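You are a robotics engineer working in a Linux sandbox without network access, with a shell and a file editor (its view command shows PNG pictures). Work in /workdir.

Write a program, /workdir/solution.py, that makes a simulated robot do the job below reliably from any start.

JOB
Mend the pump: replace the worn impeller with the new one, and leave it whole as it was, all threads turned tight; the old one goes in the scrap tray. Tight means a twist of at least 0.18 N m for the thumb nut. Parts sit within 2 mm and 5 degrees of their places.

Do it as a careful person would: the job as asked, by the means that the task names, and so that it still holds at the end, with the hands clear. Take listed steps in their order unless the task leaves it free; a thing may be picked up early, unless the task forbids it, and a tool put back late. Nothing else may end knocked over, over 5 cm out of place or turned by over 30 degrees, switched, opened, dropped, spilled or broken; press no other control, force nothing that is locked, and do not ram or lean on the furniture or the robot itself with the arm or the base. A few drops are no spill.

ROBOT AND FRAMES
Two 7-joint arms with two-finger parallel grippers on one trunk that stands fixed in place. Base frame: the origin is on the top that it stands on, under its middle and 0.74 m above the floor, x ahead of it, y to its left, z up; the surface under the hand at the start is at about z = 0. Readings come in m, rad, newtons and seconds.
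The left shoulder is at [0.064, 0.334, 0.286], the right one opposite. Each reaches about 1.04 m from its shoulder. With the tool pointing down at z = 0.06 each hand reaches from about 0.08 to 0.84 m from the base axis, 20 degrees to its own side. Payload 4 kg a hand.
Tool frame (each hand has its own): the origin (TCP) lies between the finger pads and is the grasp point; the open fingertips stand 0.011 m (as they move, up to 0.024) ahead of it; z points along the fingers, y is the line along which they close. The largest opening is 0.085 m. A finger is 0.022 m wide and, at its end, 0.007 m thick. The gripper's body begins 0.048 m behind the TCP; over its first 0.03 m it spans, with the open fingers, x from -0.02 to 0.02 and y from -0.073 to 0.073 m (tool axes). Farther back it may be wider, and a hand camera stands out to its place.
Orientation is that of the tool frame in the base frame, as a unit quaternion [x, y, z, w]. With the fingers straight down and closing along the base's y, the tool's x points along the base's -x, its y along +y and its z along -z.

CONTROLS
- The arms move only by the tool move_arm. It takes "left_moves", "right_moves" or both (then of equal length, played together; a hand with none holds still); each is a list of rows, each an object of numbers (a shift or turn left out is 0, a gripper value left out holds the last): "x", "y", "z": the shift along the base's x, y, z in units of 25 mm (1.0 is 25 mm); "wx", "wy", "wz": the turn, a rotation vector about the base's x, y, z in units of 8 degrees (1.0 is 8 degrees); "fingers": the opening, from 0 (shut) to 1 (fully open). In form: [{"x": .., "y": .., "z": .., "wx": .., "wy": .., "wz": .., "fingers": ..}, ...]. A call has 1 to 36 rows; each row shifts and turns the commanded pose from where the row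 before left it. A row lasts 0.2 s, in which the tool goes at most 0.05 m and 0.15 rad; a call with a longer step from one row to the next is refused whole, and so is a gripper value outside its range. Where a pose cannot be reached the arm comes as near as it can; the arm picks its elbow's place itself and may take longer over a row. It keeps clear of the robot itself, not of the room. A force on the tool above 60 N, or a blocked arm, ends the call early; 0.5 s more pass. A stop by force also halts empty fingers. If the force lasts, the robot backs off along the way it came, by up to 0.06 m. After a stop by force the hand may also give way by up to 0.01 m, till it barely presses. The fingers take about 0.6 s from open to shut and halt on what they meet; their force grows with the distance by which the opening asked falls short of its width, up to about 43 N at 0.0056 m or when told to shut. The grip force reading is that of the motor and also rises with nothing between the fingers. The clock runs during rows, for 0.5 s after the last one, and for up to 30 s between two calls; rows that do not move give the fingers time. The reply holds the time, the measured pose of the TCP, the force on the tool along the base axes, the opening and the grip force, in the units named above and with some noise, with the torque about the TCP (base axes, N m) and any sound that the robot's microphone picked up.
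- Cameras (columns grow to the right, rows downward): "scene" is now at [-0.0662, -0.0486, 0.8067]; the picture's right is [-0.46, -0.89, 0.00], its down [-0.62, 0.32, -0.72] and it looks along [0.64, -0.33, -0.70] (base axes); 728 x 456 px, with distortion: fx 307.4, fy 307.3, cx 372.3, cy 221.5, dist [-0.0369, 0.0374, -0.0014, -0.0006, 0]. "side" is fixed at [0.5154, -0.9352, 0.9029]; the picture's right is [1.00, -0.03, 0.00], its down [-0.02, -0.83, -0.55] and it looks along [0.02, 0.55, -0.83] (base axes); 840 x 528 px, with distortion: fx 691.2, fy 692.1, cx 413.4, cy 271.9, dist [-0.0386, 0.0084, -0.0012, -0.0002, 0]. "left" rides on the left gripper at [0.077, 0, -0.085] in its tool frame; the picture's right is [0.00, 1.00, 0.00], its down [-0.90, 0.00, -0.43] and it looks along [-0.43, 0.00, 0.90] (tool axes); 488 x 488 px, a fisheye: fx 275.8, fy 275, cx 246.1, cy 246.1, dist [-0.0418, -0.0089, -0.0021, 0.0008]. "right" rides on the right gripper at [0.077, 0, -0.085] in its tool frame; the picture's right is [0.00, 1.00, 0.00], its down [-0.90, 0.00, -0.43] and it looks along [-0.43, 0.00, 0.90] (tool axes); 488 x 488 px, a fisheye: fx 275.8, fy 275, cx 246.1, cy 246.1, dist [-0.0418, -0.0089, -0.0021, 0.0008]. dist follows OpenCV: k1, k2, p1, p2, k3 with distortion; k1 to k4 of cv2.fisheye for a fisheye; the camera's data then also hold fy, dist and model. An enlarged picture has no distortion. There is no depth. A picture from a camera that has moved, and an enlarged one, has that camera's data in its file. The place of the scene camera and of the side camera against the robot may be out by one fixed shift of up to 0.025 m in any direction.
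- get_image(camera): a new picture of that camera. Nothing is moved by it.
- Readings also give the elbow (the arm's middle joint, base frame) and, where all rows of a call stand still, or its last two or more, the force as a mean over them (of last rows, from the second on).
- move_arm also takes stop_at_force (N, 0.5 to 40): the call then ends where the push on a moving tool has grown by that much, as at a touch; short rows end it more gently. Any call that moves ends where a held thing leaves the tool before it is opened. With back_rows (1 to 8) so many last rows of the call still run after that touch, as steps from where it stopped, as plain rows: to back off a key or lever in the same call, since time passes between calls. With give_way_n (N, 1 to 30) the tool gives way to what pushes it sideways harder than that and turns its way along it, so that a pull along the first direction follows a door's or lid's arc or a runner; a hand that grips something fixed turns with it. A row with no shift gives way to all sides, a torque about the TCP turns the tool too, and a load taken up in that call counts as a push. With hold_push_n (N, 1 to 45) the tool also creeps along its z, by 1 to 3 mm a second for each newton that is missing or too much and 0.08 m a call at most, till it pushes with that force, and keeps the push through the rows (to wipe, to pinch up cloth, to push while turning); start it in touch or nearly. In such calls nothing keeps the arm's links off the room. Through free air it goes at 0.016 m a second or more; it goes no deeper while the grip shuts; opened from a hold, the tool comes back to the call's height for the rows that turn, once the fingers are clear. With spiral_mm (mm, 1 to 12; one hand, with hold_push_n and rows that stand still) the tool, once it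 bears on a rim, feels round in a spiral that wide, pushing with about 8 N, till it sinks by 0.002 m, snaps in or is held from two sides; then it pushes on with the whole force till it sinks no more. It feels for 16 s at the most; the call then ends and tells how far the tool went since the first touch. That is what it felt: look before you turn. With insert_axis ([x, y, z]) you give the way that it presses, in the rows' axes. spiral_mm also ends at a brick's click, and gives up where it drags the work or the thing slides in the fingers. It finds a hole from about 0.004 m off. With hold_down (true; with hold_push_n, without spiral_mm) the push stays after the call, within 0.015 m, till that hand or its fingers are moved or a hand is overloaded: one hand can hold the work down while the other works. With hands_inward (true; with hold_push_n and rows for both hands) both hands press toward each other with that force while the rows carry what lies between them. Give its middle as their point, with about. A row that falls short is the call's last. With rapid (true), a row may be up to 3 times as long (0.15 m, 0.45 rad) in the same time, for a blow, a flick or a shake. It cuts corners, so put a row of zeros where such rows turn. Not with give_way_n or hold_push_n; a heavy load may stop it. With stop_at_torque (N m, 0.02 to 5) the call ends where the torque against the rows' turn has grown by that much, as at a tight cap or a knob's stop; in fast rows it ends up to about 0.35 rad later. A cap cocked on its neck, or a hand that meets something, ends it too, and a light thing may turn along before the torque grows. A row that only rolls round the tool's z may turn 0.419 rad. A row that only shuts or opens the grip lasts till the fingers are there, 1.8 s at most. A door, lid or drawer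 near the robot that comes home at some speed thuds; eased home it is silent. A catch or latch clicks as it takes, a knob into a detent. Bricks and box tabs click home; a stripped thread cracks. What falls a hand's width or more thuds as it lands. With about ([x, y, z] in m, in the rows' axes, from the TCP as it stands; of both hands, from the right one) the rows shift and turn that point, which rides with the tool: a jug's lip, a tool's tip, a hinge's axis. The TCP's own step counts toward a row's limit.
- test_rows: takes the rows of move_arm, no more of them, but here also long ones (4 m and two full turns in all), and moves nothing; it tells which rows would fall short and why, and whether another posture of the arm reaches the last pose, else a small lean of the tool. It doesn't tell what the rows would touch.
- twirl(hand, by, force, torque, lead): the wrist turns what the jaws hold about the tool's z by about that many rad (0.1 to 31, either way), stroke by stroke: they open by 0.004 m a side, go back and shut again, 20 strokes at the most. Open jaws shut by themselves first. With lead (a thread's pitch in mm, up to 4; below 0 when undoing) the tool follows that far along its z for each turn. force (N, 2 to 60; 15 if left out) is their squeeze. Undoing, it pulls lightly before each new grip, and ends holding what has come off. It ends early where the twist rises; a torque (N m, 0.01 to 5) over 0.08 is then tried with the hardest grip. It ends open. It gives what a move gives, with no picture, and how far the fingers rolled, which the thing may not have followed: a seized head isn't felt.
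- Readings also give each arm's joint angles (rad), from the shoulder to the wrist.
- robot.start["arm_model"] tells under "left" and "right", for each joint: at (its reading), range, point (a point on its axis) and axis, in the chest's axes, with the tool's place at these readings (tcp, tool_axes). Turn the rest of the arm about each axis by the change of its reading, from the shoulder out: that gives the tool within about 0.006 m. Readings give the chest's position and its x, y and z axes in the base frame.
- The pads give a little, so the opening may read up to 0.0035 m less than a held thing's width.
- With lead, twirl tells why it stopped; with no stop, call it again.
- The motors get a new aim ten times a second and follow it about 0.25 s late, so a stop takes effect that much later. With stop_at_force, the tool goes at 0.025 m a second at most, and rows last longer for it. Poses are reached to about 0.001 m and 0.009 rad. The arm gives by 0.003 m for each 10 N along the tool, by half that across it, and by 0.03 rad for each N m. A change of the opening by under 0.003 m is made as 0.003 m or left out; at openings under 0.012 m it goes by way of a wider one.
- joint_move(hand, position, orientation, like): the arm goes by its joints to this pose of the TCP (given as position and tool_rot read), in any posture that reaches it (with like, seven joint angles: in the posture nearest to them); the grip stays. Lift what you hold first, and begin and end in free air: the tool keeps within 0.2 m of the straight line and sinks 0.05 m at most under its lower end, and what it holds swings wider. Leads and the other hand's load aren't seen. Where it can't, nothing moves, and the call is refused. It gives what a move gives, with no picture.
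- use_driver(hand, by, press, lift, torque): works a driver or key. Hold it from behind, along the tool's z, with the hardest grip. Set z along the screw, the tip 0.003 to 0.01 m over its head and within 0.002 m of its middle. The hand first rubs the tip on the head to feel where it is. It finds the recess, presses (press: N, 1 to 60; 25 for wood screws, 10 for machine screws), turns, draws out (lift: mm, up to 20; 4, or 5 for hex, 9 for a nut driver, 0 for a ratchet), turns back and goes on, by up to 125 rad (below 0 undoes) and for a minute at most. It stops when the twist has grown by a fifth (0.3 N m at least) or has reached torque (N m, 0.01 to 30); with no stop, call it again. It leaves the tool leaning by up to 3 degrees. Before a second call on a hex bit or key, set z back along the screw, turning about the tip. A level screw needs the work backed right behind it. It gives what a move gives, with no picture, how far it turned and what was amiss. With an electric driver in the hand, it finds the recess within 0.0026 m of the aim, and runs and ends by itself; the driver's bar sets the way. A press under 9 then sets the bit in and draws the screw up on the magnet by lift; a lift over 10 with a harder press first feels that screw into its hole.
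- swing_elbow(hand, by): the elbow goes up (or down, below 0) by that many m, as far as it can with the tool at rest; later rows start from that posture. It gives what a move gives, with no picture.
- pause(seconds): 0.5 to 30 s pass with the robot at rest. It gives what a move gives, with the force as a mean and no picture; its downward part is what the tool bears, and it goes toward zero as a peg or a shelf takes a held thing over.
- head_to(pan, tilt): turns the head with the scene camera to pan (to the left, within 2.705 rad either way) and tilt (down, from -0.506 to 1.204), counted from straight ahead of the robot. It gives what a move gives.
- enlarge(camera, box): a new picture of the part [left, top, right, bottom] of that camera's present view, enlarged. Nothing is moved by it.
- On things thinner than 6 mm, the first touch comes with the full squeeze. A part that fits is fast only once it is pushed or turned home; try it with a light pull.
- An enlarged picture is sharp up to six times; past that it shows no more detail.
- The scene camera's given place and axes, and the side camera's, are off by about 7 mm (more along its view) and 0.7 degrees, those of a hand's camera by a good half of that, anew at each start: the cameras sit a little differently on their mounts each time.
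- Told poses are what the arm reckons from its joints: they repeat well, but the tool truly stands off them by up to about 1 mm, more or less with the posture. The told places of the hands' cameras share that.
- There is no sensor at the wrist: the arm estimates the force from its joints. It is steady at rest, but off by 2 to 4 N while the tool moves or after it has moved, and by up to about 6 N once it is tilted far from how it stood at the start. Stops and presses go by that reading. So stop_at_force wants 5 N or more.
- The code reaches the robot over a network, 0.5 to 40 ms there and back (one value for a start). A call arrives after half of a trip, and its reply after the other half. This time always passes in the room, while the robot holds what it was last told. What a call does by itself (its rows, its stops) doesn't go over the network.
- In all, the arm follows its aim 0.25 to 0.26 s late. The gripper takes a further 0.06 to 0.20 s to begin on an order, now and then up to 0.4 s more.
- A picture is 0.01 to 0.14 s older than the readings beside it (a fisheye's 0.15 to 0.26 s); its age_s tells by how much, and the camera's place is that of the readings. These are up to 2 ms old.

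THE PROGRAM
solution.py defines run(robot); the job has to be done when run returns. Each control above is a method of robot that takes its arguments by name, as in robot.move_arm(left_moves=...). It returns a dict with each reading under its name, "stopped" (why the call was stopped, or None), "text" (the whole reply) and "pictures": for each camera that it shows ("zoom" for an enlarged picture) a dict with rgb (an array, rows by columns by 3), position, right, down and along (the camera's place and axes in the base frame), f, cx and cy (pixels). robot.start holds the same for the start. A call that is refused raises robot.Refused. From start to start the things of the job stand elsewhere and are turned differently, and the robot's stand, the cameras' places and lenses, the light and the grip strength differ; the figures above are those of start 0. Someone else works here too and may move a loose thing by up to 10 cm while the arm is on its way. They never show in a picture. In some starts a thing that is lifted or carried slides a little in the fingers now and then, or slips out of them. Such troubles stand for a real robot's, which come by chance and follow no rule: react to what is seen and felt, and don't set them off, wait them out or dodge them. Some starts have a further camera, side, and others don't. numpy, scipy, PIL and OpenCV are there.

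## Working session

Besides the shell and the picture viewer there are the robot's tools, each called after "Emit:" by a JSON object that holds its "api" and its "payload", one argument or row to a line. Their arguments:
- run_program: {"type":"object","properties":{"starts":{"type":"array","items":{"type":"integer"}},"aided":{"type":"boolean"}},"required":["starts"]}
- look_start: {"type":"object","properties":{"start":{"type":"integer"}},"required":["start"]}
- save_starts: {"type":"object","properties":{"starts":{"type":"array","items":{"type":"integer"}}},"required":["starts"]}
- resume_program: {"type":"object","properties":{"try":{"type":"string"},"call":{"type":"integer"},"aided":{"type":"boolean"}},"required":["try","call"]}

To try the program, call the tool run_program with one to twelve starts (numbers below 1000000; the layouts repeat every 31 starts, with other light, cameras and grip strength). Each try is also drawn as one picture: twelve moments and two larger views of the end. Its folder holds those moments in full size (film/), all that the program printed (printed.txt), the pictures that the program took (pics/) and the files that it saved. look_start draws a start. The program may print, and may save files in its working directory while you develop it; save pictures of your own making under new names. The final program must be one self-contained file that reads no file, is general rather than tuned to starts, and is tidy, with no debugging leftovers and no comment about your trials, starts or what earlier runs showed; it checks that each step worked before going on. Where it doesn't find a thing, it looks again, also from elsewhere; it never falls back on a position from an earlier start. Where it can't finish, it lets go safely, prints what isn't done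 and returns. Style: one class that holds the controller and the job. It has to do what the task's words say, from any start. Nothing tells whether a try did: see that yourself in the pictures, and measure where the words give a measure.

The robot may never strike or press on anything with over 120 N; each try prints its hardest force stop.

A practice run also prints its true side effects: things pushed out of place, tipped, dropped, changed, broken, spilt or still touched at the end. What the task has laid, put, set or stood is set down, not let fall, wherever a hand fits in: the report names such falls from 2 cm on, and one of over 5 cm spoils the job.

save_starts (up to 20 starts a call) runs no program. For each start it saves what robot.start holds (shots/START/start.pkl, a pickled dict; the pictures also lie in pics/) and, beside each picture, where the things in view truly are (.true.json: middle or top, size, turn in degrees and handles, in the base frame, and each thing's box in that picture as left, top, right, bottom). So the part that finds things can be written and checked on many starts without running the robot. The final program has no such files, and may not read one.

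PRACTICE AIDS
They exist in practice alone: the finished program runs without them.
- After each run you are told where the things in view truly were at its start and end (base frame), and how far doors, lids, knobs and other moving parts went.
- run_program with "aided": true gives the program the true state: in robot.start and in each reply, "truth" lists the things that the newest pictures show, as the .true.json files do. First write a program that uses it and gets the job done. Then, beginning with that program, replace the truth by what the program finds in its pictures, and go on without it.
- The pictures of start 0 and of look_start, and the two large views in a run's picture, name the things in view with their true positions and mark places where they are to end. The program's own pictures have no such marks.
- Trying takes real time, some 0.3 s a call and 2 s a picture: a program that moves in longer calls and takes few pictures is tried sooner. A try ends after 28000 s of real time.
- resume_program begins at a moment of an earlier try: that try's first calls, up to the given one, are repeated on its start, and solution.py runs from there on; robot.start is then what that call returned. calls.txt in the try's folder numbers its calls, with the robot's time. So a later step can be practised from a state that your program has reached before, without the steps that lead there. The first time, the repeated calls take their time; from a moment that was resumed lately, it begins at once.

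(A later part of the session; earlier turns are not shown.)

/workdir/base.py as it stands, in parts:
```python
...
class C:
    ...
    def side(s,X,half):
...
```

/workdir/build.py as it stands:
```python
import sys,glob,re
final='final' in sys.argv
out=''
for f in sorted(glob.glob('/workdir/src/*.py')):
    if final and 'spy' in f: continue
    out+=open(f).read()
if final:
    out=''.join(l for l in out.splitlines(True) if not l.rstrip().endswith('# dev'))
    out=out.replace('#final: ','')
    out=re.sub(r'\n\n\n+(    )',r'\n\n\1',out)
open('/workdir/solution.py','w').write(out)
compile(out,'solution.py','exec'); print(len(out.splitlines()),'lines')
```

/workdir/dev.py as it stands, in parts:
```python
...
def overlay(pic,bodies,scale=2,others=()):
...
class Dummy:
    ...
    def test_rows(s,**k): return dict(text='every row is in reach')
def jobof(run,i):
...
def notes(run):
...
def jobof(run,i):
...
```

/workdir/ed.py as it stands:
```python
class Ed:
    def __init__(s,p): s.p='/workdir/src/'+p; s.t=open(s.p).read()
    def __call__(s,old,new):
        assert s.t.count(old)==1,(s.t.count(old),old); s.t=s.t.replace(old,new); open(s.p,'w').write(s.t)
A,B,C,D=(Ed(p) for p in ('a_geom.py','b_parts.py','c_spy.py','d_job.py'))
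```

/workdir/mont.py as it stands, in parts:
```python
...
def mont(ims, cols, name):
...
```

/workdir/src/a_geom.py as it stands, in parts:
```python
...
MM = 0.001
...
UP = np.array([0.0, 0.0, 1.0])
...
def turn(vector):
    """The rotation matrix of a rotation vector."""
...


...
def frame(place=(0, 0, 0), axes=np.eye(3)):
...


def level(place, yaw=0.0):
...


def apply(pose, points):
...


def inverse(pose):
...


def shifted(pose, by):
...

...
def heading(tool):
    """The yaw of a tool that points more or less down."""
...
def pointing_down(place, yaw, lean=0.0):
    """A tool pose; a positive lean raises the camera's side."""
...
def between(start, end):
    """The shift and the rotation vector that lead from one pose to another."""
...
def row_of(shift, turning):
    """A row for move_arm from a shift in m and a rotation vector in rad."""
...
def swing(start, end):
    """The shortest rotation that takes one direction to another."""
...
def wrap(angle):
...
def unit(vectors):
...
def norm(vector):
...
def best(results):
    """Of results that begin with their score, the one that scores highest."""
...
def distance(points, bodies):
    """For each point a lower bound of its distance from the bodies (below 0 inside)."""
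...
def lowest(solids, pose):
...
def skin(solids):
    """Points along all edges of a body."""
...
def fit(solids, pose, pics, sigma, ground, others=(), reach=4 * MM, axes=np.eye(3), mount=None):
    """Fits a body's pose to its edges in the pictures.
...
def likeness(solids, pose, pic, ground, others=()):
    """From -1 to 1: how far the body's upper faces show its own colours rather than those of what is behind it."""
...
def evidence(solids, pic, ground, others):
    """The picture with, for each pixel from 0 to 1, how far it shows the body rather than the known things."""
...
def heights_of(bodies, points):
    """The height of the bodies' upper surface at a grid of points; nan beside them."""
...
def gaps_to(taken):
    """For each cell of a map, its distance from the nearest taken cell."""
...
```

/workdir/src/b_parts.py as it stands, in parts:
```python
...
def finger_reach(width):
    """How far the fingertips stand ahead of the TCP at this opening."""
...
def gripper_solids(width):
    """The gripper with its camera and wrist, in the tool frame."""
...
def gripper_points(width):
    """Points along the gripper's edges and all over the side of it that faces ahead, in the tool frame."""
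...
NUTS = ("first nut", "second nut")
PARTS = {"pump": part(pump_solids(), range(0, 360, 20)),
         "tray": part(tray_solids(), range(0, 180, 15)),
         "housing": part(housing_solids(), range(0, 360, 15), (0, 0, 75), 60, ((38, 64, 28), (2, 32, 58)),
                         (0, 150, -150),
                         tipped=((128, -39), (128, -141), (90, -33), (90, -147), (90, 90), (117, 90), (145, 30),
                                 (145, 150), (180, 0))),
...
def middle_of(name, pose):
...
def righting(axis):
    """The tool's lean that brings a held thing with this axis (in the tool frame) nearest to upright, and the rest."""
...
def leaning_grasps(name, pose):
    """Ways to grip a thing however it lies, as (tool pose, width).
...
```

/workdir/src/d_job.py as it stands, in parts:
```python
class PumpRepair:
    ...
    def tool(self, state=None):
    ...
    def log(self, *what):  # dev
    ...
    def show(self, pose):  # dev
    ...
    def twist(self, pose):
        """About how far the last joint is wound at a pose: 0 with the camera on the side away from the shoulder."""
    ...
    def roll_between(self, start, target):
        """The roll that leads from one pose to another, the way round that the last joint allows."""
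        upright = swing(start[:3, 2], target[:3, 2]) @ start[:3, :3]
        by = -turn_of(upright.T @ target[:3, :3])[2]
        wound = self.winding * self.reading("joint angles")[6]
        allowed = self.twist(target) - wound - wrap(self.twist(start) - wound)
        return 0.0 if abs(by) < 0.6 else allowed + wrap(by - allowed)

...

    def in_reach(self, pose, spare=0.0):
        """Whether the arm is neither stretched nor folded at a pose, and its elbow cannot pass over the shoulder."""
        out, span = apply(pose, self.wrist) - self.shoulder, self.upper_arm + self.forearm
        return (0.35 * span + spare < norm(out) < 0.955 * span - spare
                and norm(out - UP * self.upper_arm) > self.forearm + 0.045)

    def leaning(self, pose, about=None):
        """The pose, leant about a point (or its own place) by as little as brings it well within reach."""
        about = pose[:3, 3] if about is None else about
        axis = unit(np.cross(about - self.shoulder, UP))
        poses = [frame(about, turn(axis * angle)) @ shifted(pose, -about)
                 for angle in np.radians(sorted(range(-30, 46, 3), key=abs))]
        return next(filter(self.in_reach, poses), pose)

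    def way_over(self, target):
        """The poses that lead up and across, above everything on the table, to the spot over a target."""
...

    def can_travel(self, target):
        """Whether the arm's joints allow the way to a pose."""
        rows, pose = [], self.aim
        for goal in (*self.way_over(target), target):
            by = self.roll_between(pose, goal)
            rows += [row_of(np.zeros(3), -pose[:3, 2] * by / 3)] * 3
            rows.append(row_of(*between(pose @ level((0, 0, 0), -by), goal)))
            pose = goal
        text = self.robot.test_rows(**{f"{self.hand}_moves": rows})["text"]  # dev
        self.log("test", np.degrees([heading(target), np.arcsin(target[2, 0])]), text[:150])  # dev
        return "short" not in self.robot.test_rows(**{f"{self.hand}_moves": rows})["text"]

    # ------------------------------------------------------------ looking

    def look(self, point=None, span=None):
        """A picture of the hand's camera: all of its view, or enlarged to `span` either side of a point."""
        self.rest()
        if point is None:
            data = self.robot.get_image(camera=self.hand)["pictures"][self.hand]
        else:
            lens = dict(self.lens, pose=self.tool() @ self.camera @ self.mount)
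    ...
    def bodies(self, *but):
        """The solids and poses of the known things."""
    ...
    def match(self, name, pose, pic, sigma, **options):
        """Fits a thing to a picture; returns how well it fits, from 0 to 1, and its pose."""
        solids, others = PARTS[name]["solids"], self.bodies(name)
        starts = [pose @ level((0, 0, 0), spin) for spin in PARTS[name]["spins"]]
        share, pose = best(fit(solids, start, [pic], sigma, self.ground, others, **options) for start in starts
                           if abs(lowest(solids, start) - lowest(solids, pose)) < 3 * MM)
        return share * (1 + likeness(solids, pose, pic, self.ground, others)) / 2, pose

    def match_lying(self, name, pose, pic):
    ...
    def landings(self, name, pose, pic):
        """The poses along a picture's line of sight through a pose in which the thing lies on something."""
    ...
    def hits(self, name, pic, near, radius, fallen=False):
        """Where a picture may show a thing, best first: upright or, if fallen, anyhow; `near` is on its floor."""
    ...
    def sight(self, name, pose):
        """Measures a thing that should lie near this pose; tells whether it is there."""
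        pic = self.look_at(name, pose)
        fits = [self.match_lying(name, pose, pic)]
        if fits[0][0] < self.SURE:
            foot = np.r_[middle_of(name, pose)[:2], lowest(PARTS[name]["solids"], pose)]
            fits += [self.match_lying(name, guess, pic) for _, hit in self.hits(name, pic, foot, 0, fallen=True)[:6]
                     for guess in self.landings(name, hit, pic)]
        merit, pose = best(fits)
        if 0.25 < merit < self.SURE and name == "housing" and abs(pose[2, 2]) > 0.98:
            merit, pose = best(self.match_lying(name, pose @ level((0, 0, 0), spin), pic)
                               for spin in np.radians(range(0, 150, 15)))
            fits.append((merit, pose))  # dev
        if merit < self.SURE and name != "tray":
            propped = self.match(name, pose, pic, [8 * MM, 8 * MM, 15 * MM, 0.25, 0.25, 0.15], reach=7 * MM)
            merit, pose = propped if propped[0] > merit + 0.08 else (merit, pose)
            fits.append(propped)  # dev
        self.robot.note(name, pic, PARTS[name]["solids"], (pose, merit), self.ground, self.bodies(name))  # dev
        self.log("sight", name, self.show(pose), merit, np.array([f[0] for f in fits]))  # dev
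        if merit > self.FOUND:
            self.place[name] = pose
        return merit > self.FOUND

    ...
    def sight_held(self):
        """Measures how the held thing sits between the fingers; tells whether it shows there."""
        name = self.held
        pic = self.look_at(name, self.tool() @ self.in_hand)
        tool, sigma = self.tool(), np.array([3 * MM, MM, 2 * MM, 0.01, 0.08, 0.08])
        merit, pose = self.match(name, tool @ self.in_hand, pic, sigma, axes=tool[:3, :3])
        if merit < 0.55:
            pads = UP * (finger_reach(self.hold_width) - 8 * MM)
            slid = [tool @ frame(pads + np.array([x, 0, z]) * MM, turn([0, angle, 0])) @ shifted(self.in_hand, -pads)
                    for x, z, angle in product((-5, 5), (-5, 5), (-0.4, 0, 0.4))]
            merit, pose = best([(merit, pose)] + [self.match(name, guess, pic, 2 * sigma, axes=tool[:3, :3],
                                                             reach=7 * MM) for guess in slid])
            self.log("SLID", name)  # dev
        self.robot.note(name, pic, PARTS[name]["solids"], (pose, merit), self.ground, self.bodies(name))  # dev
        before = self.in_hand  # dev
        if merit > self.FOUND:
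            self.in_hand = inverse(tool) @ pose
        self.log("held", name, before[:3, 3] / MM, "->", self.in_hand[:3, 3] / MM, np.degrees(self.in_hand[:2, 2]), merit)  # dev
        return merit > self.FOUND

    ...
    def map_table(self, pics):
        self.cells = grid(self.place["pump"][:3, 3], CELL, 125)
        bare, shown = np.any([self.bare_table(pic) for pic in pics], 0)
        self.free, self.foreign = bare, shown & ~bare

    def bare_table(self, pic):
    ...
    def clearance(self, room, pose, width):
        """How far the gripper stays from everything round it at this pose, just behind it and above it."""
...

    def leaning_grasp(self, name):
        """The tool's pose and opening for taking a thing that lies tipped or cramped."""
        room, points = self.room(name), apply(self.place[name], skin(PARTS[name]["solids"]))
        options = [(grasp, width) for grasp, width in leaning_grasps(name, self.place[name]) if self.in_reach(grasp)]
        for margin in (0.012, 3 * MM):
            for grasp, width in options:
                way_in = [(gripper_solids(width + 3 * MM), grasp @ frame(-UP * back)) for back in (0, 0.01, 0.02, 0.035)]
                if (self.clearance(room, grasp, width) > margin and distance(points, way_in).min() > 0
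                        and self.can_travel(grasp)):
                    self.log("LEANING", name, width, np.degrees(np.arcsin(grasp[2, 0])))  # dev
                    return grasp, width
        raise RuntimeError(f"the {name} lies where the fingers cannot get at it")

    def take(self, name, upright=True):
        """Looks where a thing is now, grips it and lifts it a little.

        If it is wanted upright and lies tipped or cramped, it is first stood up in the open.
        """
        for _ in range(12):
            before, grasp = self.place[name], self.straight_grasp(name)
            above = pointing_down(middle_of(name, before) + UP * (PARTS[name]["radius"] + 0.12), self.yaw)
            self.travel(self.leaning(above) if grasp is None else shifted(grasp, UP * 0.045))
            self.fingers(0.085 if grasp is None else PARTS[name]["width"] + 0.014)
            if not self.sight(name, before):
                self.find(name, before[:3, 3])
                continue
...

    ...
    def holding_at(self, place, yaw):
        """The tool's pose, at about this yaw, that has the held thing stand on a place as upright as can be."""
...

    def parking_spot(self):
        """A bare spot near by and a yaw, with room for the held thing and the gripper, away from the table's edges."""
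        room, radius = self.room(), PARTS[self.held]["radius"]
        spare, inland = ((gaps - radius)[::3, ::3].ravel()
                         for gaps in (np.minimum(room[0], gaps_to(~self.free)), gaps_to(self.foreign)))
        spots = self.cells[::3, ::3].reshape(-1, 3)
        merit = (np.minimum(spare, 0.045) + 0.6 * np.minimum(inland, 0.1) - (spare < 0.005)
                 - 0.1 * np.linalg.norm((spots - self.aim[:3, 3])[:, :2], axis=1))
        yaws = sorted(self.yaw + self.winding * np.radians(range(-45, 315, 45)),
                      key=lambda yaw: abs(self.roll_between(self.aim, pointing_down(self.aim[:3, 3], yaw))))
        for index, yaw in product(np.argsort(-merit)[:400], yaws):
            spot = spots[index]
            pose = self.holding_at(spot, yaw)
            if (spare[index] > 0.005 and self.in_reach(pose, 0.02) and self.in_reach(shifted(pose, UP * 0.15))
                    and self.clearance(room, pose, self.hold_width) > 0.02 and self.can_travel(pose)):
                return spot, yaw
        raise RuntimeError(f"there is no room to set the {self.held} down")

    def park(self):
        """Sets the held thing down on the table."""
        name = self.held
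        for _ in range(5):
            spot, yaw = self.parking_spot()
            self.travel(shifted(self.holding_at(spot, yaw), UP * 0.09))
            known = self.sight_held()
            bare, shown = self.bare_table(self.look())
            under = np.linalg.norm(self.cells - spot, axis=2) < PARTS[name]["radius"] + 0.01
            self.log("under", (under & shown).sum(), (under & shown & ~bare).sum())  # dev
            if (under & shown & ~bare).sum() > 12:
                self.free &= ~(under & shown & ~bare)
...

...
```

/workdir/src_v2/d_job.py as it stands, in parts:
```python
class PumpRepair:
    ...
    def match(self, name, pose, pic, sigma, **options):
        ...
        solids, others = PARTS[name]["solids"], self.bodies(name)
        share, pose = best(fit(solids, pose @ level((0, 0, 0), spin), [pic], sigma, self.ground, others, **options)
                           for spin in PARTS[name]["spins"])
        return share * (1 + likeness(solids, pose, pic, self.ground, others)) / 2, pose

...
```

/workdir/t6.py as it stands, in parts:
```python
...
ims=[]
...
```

View /workdir/v/m.png

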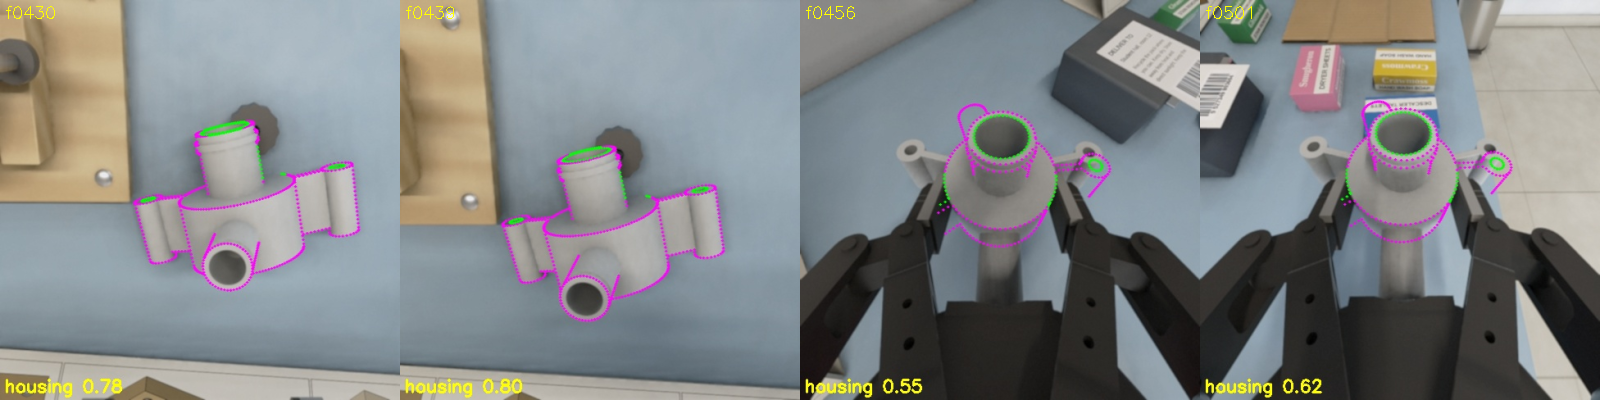

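```bash
cd /workdir && cat > t15.py <<'EOF'
from t12 import *
run='030_start1'; j=jobof(run,5); j.place.pop('housing'); ims=[]
for n in notes(run):
    if n['n'] not in (456,501): continue
    p=n['pic']; tool=p['own'][0][1]; sigma=np.array([3 * MM, MM, 2 * MM, 0.01, 0.08, 0.08]); S=PARTS['housing']['solids']
    for s in (150,158,165,172,-150):
        sh,q=fit(S,n['best'][0]@level((0,0,0),np.radians(s)),[p],sigma,j.ground,j.bodies(),axes=tool[:3,:3]); print(n['n'],s,round(sh,2),round(likeness(S,q,p,j.ground,j.bodies()),2))
        if n['n']==456 and s>0: ims.append(overlay(p,[(S,q)],1))
    print('was',round(likeness(S,n['best'][0],p,j.ground,j.bodies()),2))
mont(ims,4,'v/m.png')
EOF
python3 t15.py
```

```text
456 150 0.56 0.76
456 158 0.83 0.98
456 165 0.63 0.88
456 172 0.56 0.72
456 -150 0.63 0.76
was 0.84
501 150 0.57 0.76
501 158 0.8 1.0
501 165 0.56 0.91
501 172 0.56 0.76
501 -150 0.64 0.73
was 0.93
```

View /workdir/v/m.png

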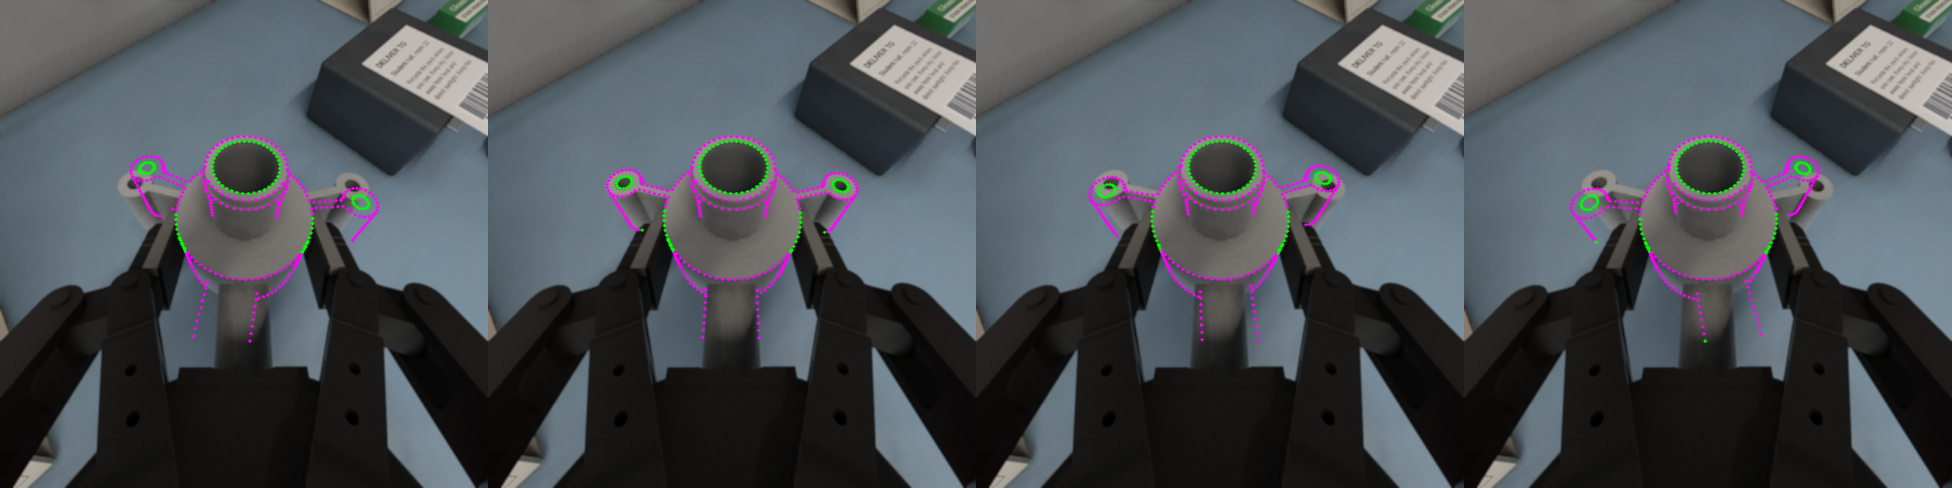

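```bash
cd /workdir && python3 - <<'EOF'
from ed import *
B('''((38, 64, 28), (2, 32, 58)),
                         (0, 150, -150),
                         tipped''','''((38, 64, 28), (2, 32, 58)),
                         (0, 8, -8),
                         tipped''')
D('''        if 0.25 < merit < self.SURE and name == "housing" and abs(pose[2, 2]) > 0.98:
            merit, pose = best(self.match_lying(name, pose @ level((0, 0, 0), spin), pic)
                               for spin in np.radians(range(0, 150, 15)))
            fits.append((merit, pose))  # dev
''','')
D('''        starts = [pose @ level((0, 0, 0), spin) for spin in PARTS[name]["spins"]]
        share, pose = best(fit(solids, start, [pic], sigma, self.ground, others, **options) for start in starts
                           if abs(lowest(solids, start) - lowest(solids, pose)) < 3 * MM)
''','''        share, pose = best(fit(solids, pose @ level((0, 0, 0), spin), [pic], sigma, self.ground, others, **options)
                           for spin in PARTS[name]["spins"])
''')
D('''        merit, pose = self.match(name, tool @ self.in_hand, pic, sigma, axes=tool[:3, :3])
''','''        axes = tool[:3, :3] @ turn([0, np.arctan2(*self.in_hand[[0, 2], 2]), 0])
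        merit, pose = self.match(name, tool @ self.in_hand, pic, sigma, axes=axes)
''')
D('''            merit, pose = best([(merit, pose)] + [self.match(name, guess, pic, 2 * sigma, axes=tool[:3, :3],
                                                             reach=7 * MM) for guess in slid])
''','''            merit, pose = best([(merit, pose)] + [self.match(name, guess, pic, 2 * sigma, axes=axes, reach=7 * MM)
                                                  for guess in slid])
''')
# roll
D('''        allowed = self.twist(target) - wound - wrap(self.twist(start) - wound)
''','''        allowed = wrap(wound + self.twist(target) - self.twist(start)) - wound
''')
# reach
t=D.t; old=t[t.index('    def in_reach('):t.index('    def leaning(')]
D(old,'''    def in_reach(self, pose, spare=0.0):
        """Whether a pose keeps the arm from being stretched or folded, and its shoulder and wrist from flipping."""
        out, upper, fore = apply(pose, self.wrist) - self.shoulder, self.upper_arm, self.forearm
        if not 0.35 * (upper + fore) + spare < norm(out) < 0.955 * (upper + fore) - spare:
            return False
        steepest = np.arcsin(unit(out)[2]) - np.arccos((out @ out + fore ** 2 - upper ** 2) / (2 * norm(out) * fore))
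        slope = np.arctan2(pose[2, 2], pose[:2, 2] @ unit(out[:2]))
        return slope < steepest - 0.1 and norm(out - UP * upper) > fore + 0.045

''')
t=D.t; old=t[t.index('    def can_travel('):t.index('    # ------------------------------------------------------------ looking')]
D(old,'''    def can_travel(self, target):
        """Whether the arm's joints allow the way to a pose, with some roll to spare there."""
        rows, pose = [], self.aim
        for goal in (*self.way_over(target), target):
            by = self.roll_between(pose, goal)
            rows += [row_of(np.zeros(3), -pose[:3, 2] * by / 3)] * 3
            rows.append(row_of(*between(pose @ level((0, 0, 0), -by), goal)))
            pose = goal
        rows += [row_of(np.zeros(3), target[:3, 2] * by) for by in (0.4, -0.8)]
        text = self.robot.test_rows(**{f"{self.hand}_moves": rows})["text"]  # dev
        self.log("test", np.degrees([heading(target), np.arcsin(target[2, 0])]), text[:150])  # dev
        return "short" not in self.robot.test_rows(**{f"{self.hand}_moves": rows})["text"]

''')
D('''        self.free, self.foreign = bare, shown & ~bare
''','''        beyond = gaps_to(np.isfinite(heights_of(self.bodies(), self.cells))) > 0.15
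        self.free, self.foreign = bare, (shown | beyond) & ~bare
''')
t=D.t; old=t[t.index('    def parking_spot('):t.index('    def park(')]
D(old,'''    def parking_spot(self):
        """A bare spot near by and a yaw, with room for the held thing and the gripper, away from the table's edges.

        For a thing that cannot be stood up in one go, the arm must be able to lean in again from its other side.
        """
        room, radius = self.room(), PARTS[self.held]["radius"]
        spare, inland = ((gaps - radius)[::3, ::3].ravel()
                         for gaps in (np.minimum(room[0], gaps_to(~self.free)), gaps_to(self.foreign)))
        spots = self.cells[::3, ::3].reshape(-1, 3)
        merit = (np.minimum(spare, 0.045) + 0.6 * np.minimum(inland, 0.1)
                 - 0.1 * np.linalg.norm((spots - self.aim[:3, 3])[:, :2], axis=1))
        yaws = sorted(self.yaw + self.winding * np.radians(range(-30, 330, 30)),
                      key=lambda yaw: abs(self.roll_between(self.aim, pointing_down(self.aim[:3, 3], yaw))))
        lean, rest = righting(self.in_hand[:3, 2])
        for again in (-0.6 * np.sign(lean) * (rest > 0.6), 0):
            untried = list(yaws)
            for spot in spots[[index for index in np.argsort(-merit) if spare[index] > 0.005]]:
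                if not all(self.in_reach(pointing_down(spot + UP * up, 0), 0.01) for up in (0.03, 0.19)):
                    continue
                for yaw in list(untried):
                    poses = self.holding_at(spot, yaw), pointing_down(spot + UP * 0.04, yaw, again)
                    if all(self.in_reach(pose, 0.02) and self.clearance(room, pose, self.hold_width) > 0.02
                           for pose in poses):
                        if self.can_travel(poses[0]):
                            return spot, yaw
                        untried.remove(yaw)
        raise RuntimeError(f"there is no room to set the {self.held} down")

''')
t=D.t; old=t[t.index('    def leaning_grasp('):t.index('    def take(')]
D(old,'''    def leaning_grasp(self, name):
        """The tool's pose and opening for taking a thing that lies tipped or cramped; a tight fit comes last."""
        room, bare_room = self.room(name), self.room(*self.place)
        options = [(grasp, width) for grasp, width in leaning_grasps(name, self.place[name]) if self.in_reach(grasp)]
        own, every = (np.vstack([apply(pose, skin(solids)) for solids, pose in bodies])
                      for bodies in ([(PARTS[name]["solids"], self.place[name])], self.bodies()))
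        for space, margin, points in ((room, 0.012, own), (room, 3 * MM, own), (bare_room, 3 * MM, every)):
            for grasp, width in options:
                way_in = [grasp @ frame(-UP * back) for back in (0, 0.01, 0.02, 0.035)]
                if (self.clearance(space, grasp, width) > margin
                        and all(distance(points, [(gripper_solids(width + 3 * MM), pose)]).min() > 0 for pose in way_in)
                        and distance(apply(grasp, gripper_points(width + 5 * MM)), self.bodies(name)).min() > 0
                        and self.can_travel(grasp)):
                    self.log("LEANING", name, width, np.degrees(np.arcsin(grasp[2, 0])), margin / MM, len(points))  # dev
                    return grasp, width
        raise RuntimeError(f"the {name} lies where the fingers cannot get at it")

''')
EOF
cat > t16.py <<'EOF'
from t12 import *
for run,i in (('028_start21',5),):
    j=jobof(run,i); name='housing'; j.place.pop(name)
    for n in notes(run):
        if n['name']!=name or n['n']<340: continue
        p=n['pic']; pose=n['best'][0]; foot=np.r_[pose[:2,3],pose[2,3]]
        if foot[2]>.085: continue
        h=j.hits(name,p,foot,0,True); print(run,n['n'],len(h),'was',round(n['best'][1],2),j.show(pose))
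        for s,q in h[:4]:
            for g in j.landings(name,q,p):
                m,r=j.match_lying(name,g,p); print('   ',round(s,2),j.show(g),round(m,2),j.show(r))
for run in ('030_start6','030_start8'):
    j=jobof(run,3); name='worn impeller'; j.place[name]=notes(run)[-1]['best'][0]; j.can_travel=lambda p:True; j.log=print; t=time.time()
    try: j.leaning_grasp(name)
    except RuntimeError as e: print(e)
    print(j.show(j.place[name]),time.time()-t)
EOF
python3 t16.py; python3 t14.py
```

```text
028_start21 345 192 was 0.91 [[-229.6   65.6    0.2] tilt 0.1 yaw -0.0]
    0.65 [[-229.6   65.7    0. ] tilt 0.0 yaw -0.1] 0.91 [[-229.6   65.6    0.2] tilt 0.1 yaw -0.0]
    0.58 [[-226.8   41.1   29.1] tilt 90.0 yaw -175.1] 0.2 [[-227.6   45.1   29. ] tilt 86.4 yaw -174.6]
    0.58 [[-229.6   65.7    0. ] tilt 0.0 yaw -105.1] 0.48 [[-229.6   65.5    0.1] tilt 0.0 yaw -101.9]
    0.56 [[-229.6   65.7    0. ] tilt 0.0 yaw 104.9] 0.47 [[-229.6   65.5    0. ] tilt 0.0 yaw 101.0]
028_start21 356 192 was 0.43 [[-259.6   74.6   -0.2] tilt 0.0 yaw 136.0]
    0.62 [[-259.6   74.6    0. ] tilt 0.0 yaw -15.1] 0.79 [[-259.5   74.8   -0. ] tilt 0.1 yaw -14.5]
    0.58 [[-262.2   51.4   42.2] tilt 90.0 yaw -75.1] 0.19 [[-269.    57.4   42.1] tilt 93.5 yaw -92.4]
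    0.55 [[-236.5   84.8   50.8] tilt 128.0 yaw 164.9] 0.17 [[-237.8   82.3   50.8] tilt 118.3 yaw 156.2]
    0.55 [[-259.6   74.6    0. ] tilt 0.0 yaw -120.1] 0.41 [[-259.6   74.7   -0.3] tilt 0.0 yaw -119.4]
028_start21 362 192 was 0.43 [[-259.7   74.7   -0.4] tilt 0.0 yaw 136.0]
    0.59 [[-259.7   74.5    0. ] tilt 0.0 yaw -15.1] 0.77 [[-259.6   74.8   -0.2] tilt 0.1 yaw -14.6]
    0.57 [[-262.3   51.4   42.2] tilt 90.0 yaw -75.1] 0.17 [[-266.4   49.2   42.2] tilt 91.2 yaw -76.3]
    0.56 [[-236.6   84.8   50.8] tilt 128.0 yaw 164.9] 0.16 [[-236.5   81.8   50.8] tilt 122.6 yaw 163.0]
    0.54 [[-259.7   74.5    0. ] tilt 0.0 yaw -120.1] 0.42 [[-259.7   74.7   -0.4] tilt 0.0 yaw -120.9]
028_start21 371 192 was 0.41 [[-259.8   74.9   -0.3] tilt 0.1 yaw -110.6]
    0.63 [[-259.6   74.9    0. ] tilt 0.0 yaw -15.1] 0.82 [[-259.6   75.    -0.1] tilt 0.1 yaw -14.3]
    0.58 [[-268.4   60.6   42.2] tilt 90.0 yaw -95.1] 0.18 [[-271.5   59.2   42.2] tilt 90.9 yaw -86.1]
    0.57 [[-262.2   51.7   42.2] tilt 90.0 yaw -75.1] 0.22 [[-270.1   54.5   42.2] tilt 89.1 yaw -70.4]
    0.55 [[-257.8   60.7   50.8] tilt 128.0 yaw -55.1] 0.19 [[-261.    62.8   50.8] tilt 128.5 yaw -54.5]
028_start21 387 192 was 0.45 [[-259.8   75.3   -0.2] tilt 0.1 yaw 136.0]
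    0.65 [[-259.7   75.3    0. ] tilt 0.0 yaw -15.1] 0.82 [[-259.7   75.5   -0. ] tilt 0.1 yaw -14.6]
    0.6 [[-259.7   75.3    0. ] tilt 0.0 yaw -120.1] 0.43 [[-259.8   75.2   -0.2] tilt 0.1 yaw -127.6]
    0.58 [[-236.7   85.5   50.8] tilt 128.0 yaw 164.9] 0.19 [[-234.9   85.4   50.8] tilt 122.1 yaw 161.6]
    0.55 [[-262.3   52.2   42.2] tilt 90.0 yaw -75.1] 0.28 [[-265.5   54.1   42.2] tilt 89.4 yaw -93.0]
028_start21 394 192 was 0.58 [[-260.    74.3   -0.1] tilt 0.2 yaw 136.0]
    0.66 [[-260.    74.3    0. ] tilt 0.0 yaw -15.1] 0.88 [[-259.9   74.4    0.1] tilt 0.2 yaw -14.3]
    0.62 [[-269.4   85.5   50.8] tilt 128.0 yaw -75.1] 0.26 [[-261.9   87.    50.7] tilt 135.4 yaw -96.4]
    0.61 [[-260.    74.3    0. ] tilt 0.0 yaw -120.1] 0.55 [[-260.    74.3   -0. ] tilt 0.1 yaw -126.3]
    0.61 [[-258.1   60.2   50.8] tilt 128.0 yaw -55.1] 0.19 [[-248.6   61.6   50.8] tilt 131.0 yaw -44.7]
028_start21 418 191 was 0.63 [[ 0.7  0.1 74.8] tilt 0.1 yaw -0.4]
    0.52 [[ 0.7  0.1 74.8] tilt 0.0 yaw -150.1] 0.84 [[ 0.7 -0.  74.9] tilt 0.1 yaw -150.8]
    0.47 [[ 18.9 -15.8 132.8] tilt 128.0 yaw 144.9] 0.23 [[ 17.6  -9.5 129.7] tilt 129.3 yaw 170.6]
    0.45 [[-10.7 -36.7 111.1] tilt 90.0 yaw 144.9] 0.25 [[ -8.9 -39.2 112.4] tilt 86.0 yaw 154.0]
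    0.45 [[-15.5 -39.5 124.2] tilt 90.0 yaw -95.1] 0.23 [[-11.1 -37.9 122.5] tilt 80.3 yaw -76.4]
the worn impeller lies where the fingers cannot get at it
[[91.9 10.3 20.8] tilt 154.4 yaw -113.8] 2.161090612411499
the worn impeller lies where the fingers cannot get at it
[[278.1  18.5  23.9] tilt 128.6 yaw -120.3] 0.16018939018249512
027_start0 [-204.   90.   -0.] 44 67 0.39 | 027_start1 [-246.   82.    0.] 27 27 0.36 | 027_start11 [-128. -121.   -0.] 11 19 0.31 | 027_start12 [-221.   90.    0.] 48 48 0.43 | 027_start14 [-221.  260.    0.] 45 45 0.54 | 027_start2 [-240. -111.   -0.] 25 31 0.37 | 027_start3 [ 76. 133.   0.] 11 15 0.61 | 027_start4 [-229.  -55.   -0.] 20 43 0.3 | 027_start5 [-220.   91.    0.] 48 48 0.43 | 027_start6 [-212.   82.    0.] 44 59 0.43 | 027_start8 [-195.   99.    0.] 46 69 0.45 | 027_start9 [-212.  116.   -0.] 44 60 0.41 | 028_start15 [-229.  -70.   -0.] 27 45 0.32 | 028_start16 [-203.   91.   -0.] 43 64 0.39 | 028_start17 [-221.   73.   -0.] 39 39 0.41 | 028_start18 [-212.   99.    0.] 54 54 0.42 | 028_start19 [-203.  108.   -0.] 61 70 0.45 | 028_start20 [-229.   65.   -0.] 37 37 0.4 | 028_start21 [-229.   65.   -0.] 41 42 0.36 | 028_start22 [-212.   99.   -0.] 55 58 0.39 | 028_start23 [-204.   90.    0.] 43 59 0.39 | 028_start24 [-212.  184.    0.] 55 55 0.54 | 028_start25 [-212.   82.    0.] 42 52 0.38 | 028_start26 [-196.  131.   -0.] 49 73 0.5 | 
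```

```bash
cd /workdir && cat > t16.py <<'EOF'
from t12 import *
j=jobof('028_start21',5); name='housing'; j.place.pop(name); ims=[]
for n in notes('028_start21'):
    if n['n'] in (345,394):
        p=n['pic']; e=evidence(PARTS[name]['solids'],p,j.ground,j.bodies())['rgb']; ims+= [np.clip(p['rgb'][...,::-1],0,255).astype(np.uint8),np.dstack([(e*255).astype(np.uint8)]*3)]
mont(ims,4,'v/m.png')
run='030_start6'
j=jobof(run,3); name='worn impeller'; j.place[name]=notes(run)[-1]['best'][0]; print(j.show(j.place['tray']), (inverse(j.place['pump'])@j.place[name])[:3,2].round(2))
O=leaning_grasps(name,j.place[name]); print(len(O)); O=[o for o in O if j.in_reach(o[0])]; print(len(O)); br=j.room(*j.place)
for g,w in O[::3]:
    D=[distance(apply(p,skin(s)),[(gripper_solids(w+3*MM),g)]).min()/MM for s,p in j.bodies()]
    print(np.round([w/MM,np.degrees(heading(g)),np.degrees(np.arcsin(g[2,0])),*(apply(inverse(j.place['pump'])@g,UP*finger_reach(w))/MM),j.clearance(br,g,w)/MM,distance(apply(g,gripper_points(w+5*MM)),j.bodies(name)).min()/MM],1),np.round(np.minimum(D,9),1))
print(list(j.place))
EOF
python3 t16.py
```

```text
[[168.9  43.3   0. ] tilt 0.0 yaw -180.0] [-0.23  0.37 -0.9 ]
88
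88
[  40.  -103.4  -36.    94.     6.8   12.9   72.7   -8.2] [-11.    1.5  -3.5   9.    9.    9.    9. ]
[40.  76.6 54.  95.3  4.6 14.1 24.  -8.2] [-11.    1.5  -4.6   9.    9.    9.    9. ]
[40.  76.6 54.  94.6  5.8 13.9 20.8 -8.1] [-12.    1.5  -5.4   9.    9.    9.    9. ]
[40.  76.6 45.  94.1  6.6 14.4 69.5 -7.9] [-11.2   1.5  -3.4   9.    9.    9.    9. ]
[40.  76.6 45.  96.   3.6  9.5 69.5 -7.9] [-9.9  1.5 -4.3  9.   9.   9.   9. ]
[  40.  -103.4  -27.    93.4    7.7   10.    98.4   -8.4] [-10.5   1.5  -3.6   9.    9.    9.    9. ]
[  40.  -103.4  -18.    92.6    9.    12.7  117.6   -6.5] [-8.   1.5 -2.6  9.   9.   9.   9. ]
[ 40.   76.6  36.   95.3   4.6  11.1 102.3  -8.4] [-11.    1.5  -3.8   9.    9.    9.    9. ]
[ 40.   76.6  27.   93.9   7.   10.5 128.7  -7.9] [-10.3   1.5  -3.6   9.    9.    9.    9. ]
[  40.  -103.4   -9.    92.3    9.5    9.5  136.    -7.8] [-12.7   1.5  -2.6   9.    9.    9.    9. ]
[  40.  -103.4   -9.    92.6    9.1   12.6  138.4   -4.7] [-12.8   1.5  -2.6   9.    9.    9.    9. ]
[ 40.   76.6  18.   93.3   7.9   8.9 154.4  -7.8] [-8.3  1.5 -3.4  9.   9.   9.   9. ]
[ 40.   76.6  18.   93.    8.5   7.7 149.6  -7.9] [-7.7  1.5 -3.7  9.   9.   9.   9. ]
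[  40.  -103.4    0.    91.    11.7    6.4  155.9   -6.9] [-13.5   1.5  -2.6   9.    9.    9.    9. ]
[ 40.   76.6   9.   91.7  10.5  10.4 176.8  -7. ] [-12.1   1.5  -2.6   9.    9.    9.    9. ]
[  40.  -103.4    9.    90.9   11.8   12.5  173.6   -4.8] [-11.1   1.5  -2.6   9.    9.    9.    9. ]
[ 40.   76.6   0.   91.5  10.8  12.4 162.4  -3.1] [-13.5   1.5  -2.6   9.    9.    9.    9. ]
[ 40.   76.6   0.   91.   11.7   8.4 162.4  -7.1] [-13.5   1.5  -2.6   9.    9.    9.    9. ]
[  40.  -103.4   54.    86.4   19.1   12.3   16.8   -8. ] [ 3.1  1.5 -2.6  9.   9.   9.   9. ]
[ 40.   76.6 -36.   89.8  13.7  13.1  76.   -7.6] [ 3.9  1.5 -2.6  9.   9.   9.   9. ]
[  40.  -103.4   18.    90.2   12.9   11.8  154.4   -7.3] [-6.4  1.5 -2.6  9.   9.   9.   9. ]
[  40.  -103.4   18.    90.2   12.9    8.6  154.4   -7.8] [-5.7  1.5 -2.6  9.   9.   9.   9. ]
[ 40.   76.6  -9.   91.3  11.2  10.4 140.   -7. ] [-10.8   1.5  -2.6   9.    9.    9.    9. ]
[ 40.   76.6 -27.   88.9  15.1   9.6 100.8  -7.7] [ 0.5  1.5 -2.6  9.   9.   9.   9. ]
[ 40.   76.6 -27.   89.8  13.6  10.9 100.8  -7.5] [ 1.5  1.5 -2.6  9.   9.   9.   9. ]
[  40.  -103.4   45.    88.2   16.3   14.4   64.8   -7.7] [ 4.5  1.5 -2.6  9.   9.   9.   9. ]
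[  40.  -103.4   36.    88.5   15.7    9.9   98.4   -7.5] [ 3.9  1.5 -2.6  9.   9.   9.   9. ]
[ 40.   76.6 -18.   89.9  13.5   9.9 123.2  -7.7] [-6.5  1.5 -2.6  9.   9.   9.   9. ]
[  40.  -103.4   27.    88.7   15.5    8.7  128.8   -7.8] [ 0.5  1.5 -2.6  9.   9.   9.   9. ]
[  40.  -103.4   27.    88.4   15.8   10.1  128.8   -7.9] [-0.5  1.5 -2.6  9.   9.   9.   9. ]
['pump', 'worn impeller', 'tray', 'new impeller', 'first nut', 'second nut', 'housing']
```

View /workdir/v/m.png

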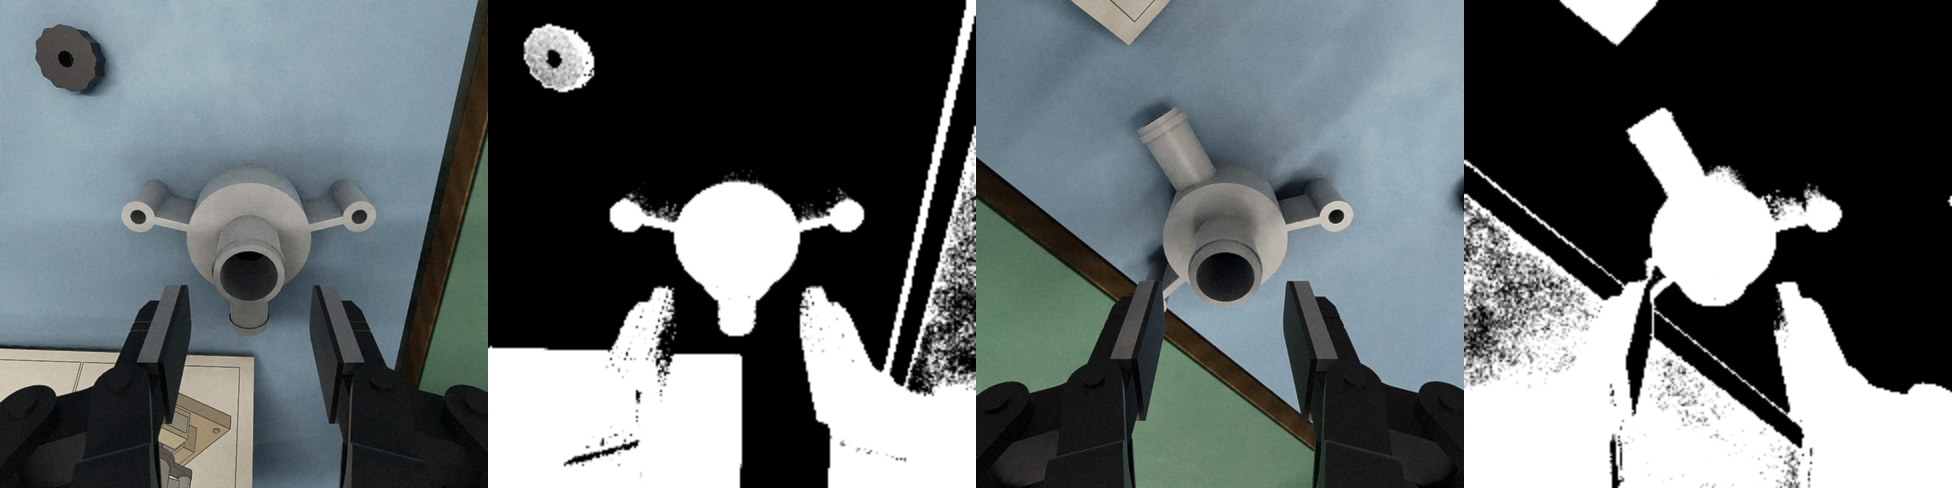

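```bash
cd /workdir && python3 - <<'EOF'
from ed import *
B('''    yaws = np.arctan2(axis[1], axis[0]) + np.arange(0, 6.2, np.pi if abs(axis[2]) < 0.96 else np.pi / 6)
''','''    yaws = np.arctan2(axis[1], axis[0]) + np.radians(range(0, 360, 20))
''')
B('''        lean_after, rest = righting(axis @ axes)
''','''        askew, (lean_after, rest) = abs(axis @ axes[:, 1]), righting(axis @ axes)
        if askew > 0.42:
            continue
''')
B('''        merit = (covered + 20 * np.minimum(offsets[:, 2], 7 * MM) - 10 * np.abs(offsets[:, 0])
''','''        merit = (covered + 20 * np.minimum(offsets[:, 2], 7 * MM) - 10 * np.abs(offsets[:, 0]) - 8 * askew ** 2
''')
B('''def settled(''','''def squared(name, pose):
    """How a thing at this pose in the tool frame sits once the pads have squared it up between them."""
    middle, axis = middle_of(name, pose), pose[:3, 2]
    return frame(middle * [1, 0, 1], swing(axis, unit(axis * [1, 0, 1]))) @ shifted(pose, -middle)


def settled(''')
D('''                    self.in_hand = inverse(self.tool()) @ self.place.pop(name)
''','''                    self.in_hand = squared(name, inverse(self.tool()) @ self.place.pop(name))
''')
D('''        for _ in range(6):
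            if not self.held:
                self.take(name, upright=False)
''','''        for _ in range(7):
            if not self.held and self.in_tray(name):
                return
            if not self.held:
                self.take(name, upright=False)
''')
D('''                if (np.abs(middle_of(name, inverse(self.place["tray"]) @ self.place[name])) < [0.05, 0.035, 0.026]).all():
                    return
''','')
D('''    # ------------------------------------------------------------ getting to know''','''    def in_tray(self, name):
        return (np.abs(middle_of(name, inverse(self.place["tray"]) @ self.place[name])) < [0.05, 0.035, 0.026]).all()

    # ------------------------------------------------------------ getting to know''')
D('''        for other in ("housing", "new impeller", *NUTS):''','''        for other in ("tray", "housing", "new impeller", *NUTS):''')
D('''fallen=True)[:6]''','''fallen=True)[:8]''')
EOF
cat > t16.py <<'EOF'
from t12 import *
run='030_start6'
j=jobof(run,3); name='worn impeller'; j.place[name]=notes(run)[-1]['best'][0]; j.can_travel=lambda p:True; j.log=print; t=time.time()
try: print(j.show(j.leaning_grasp(name)[0]))
except RuntimeError as e: print(e)
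print(time.time()-t)
j=jobof('030_start3',5); name='housing'; j.can_travel=lambda p:True; j.log=print; t=time.time(); print(len(leaning_grasps(name,j.place[name])),time.time()-t)
print(j.show(j.leaning_grasp(name)[0]),time.time()-t)
EOF
python3 t16.py; python3 build.py
```

```text
the worn impeller lies where the fingers cannot get at it
9.718925476074219
112 0.8870313167572021
LEANING housing 0.058 27.000000000000007 12.0 8424
[[288.6 171.   44.9] tilt 153.0 yaw -121.7] 1.883326530456543
1653 lines
```

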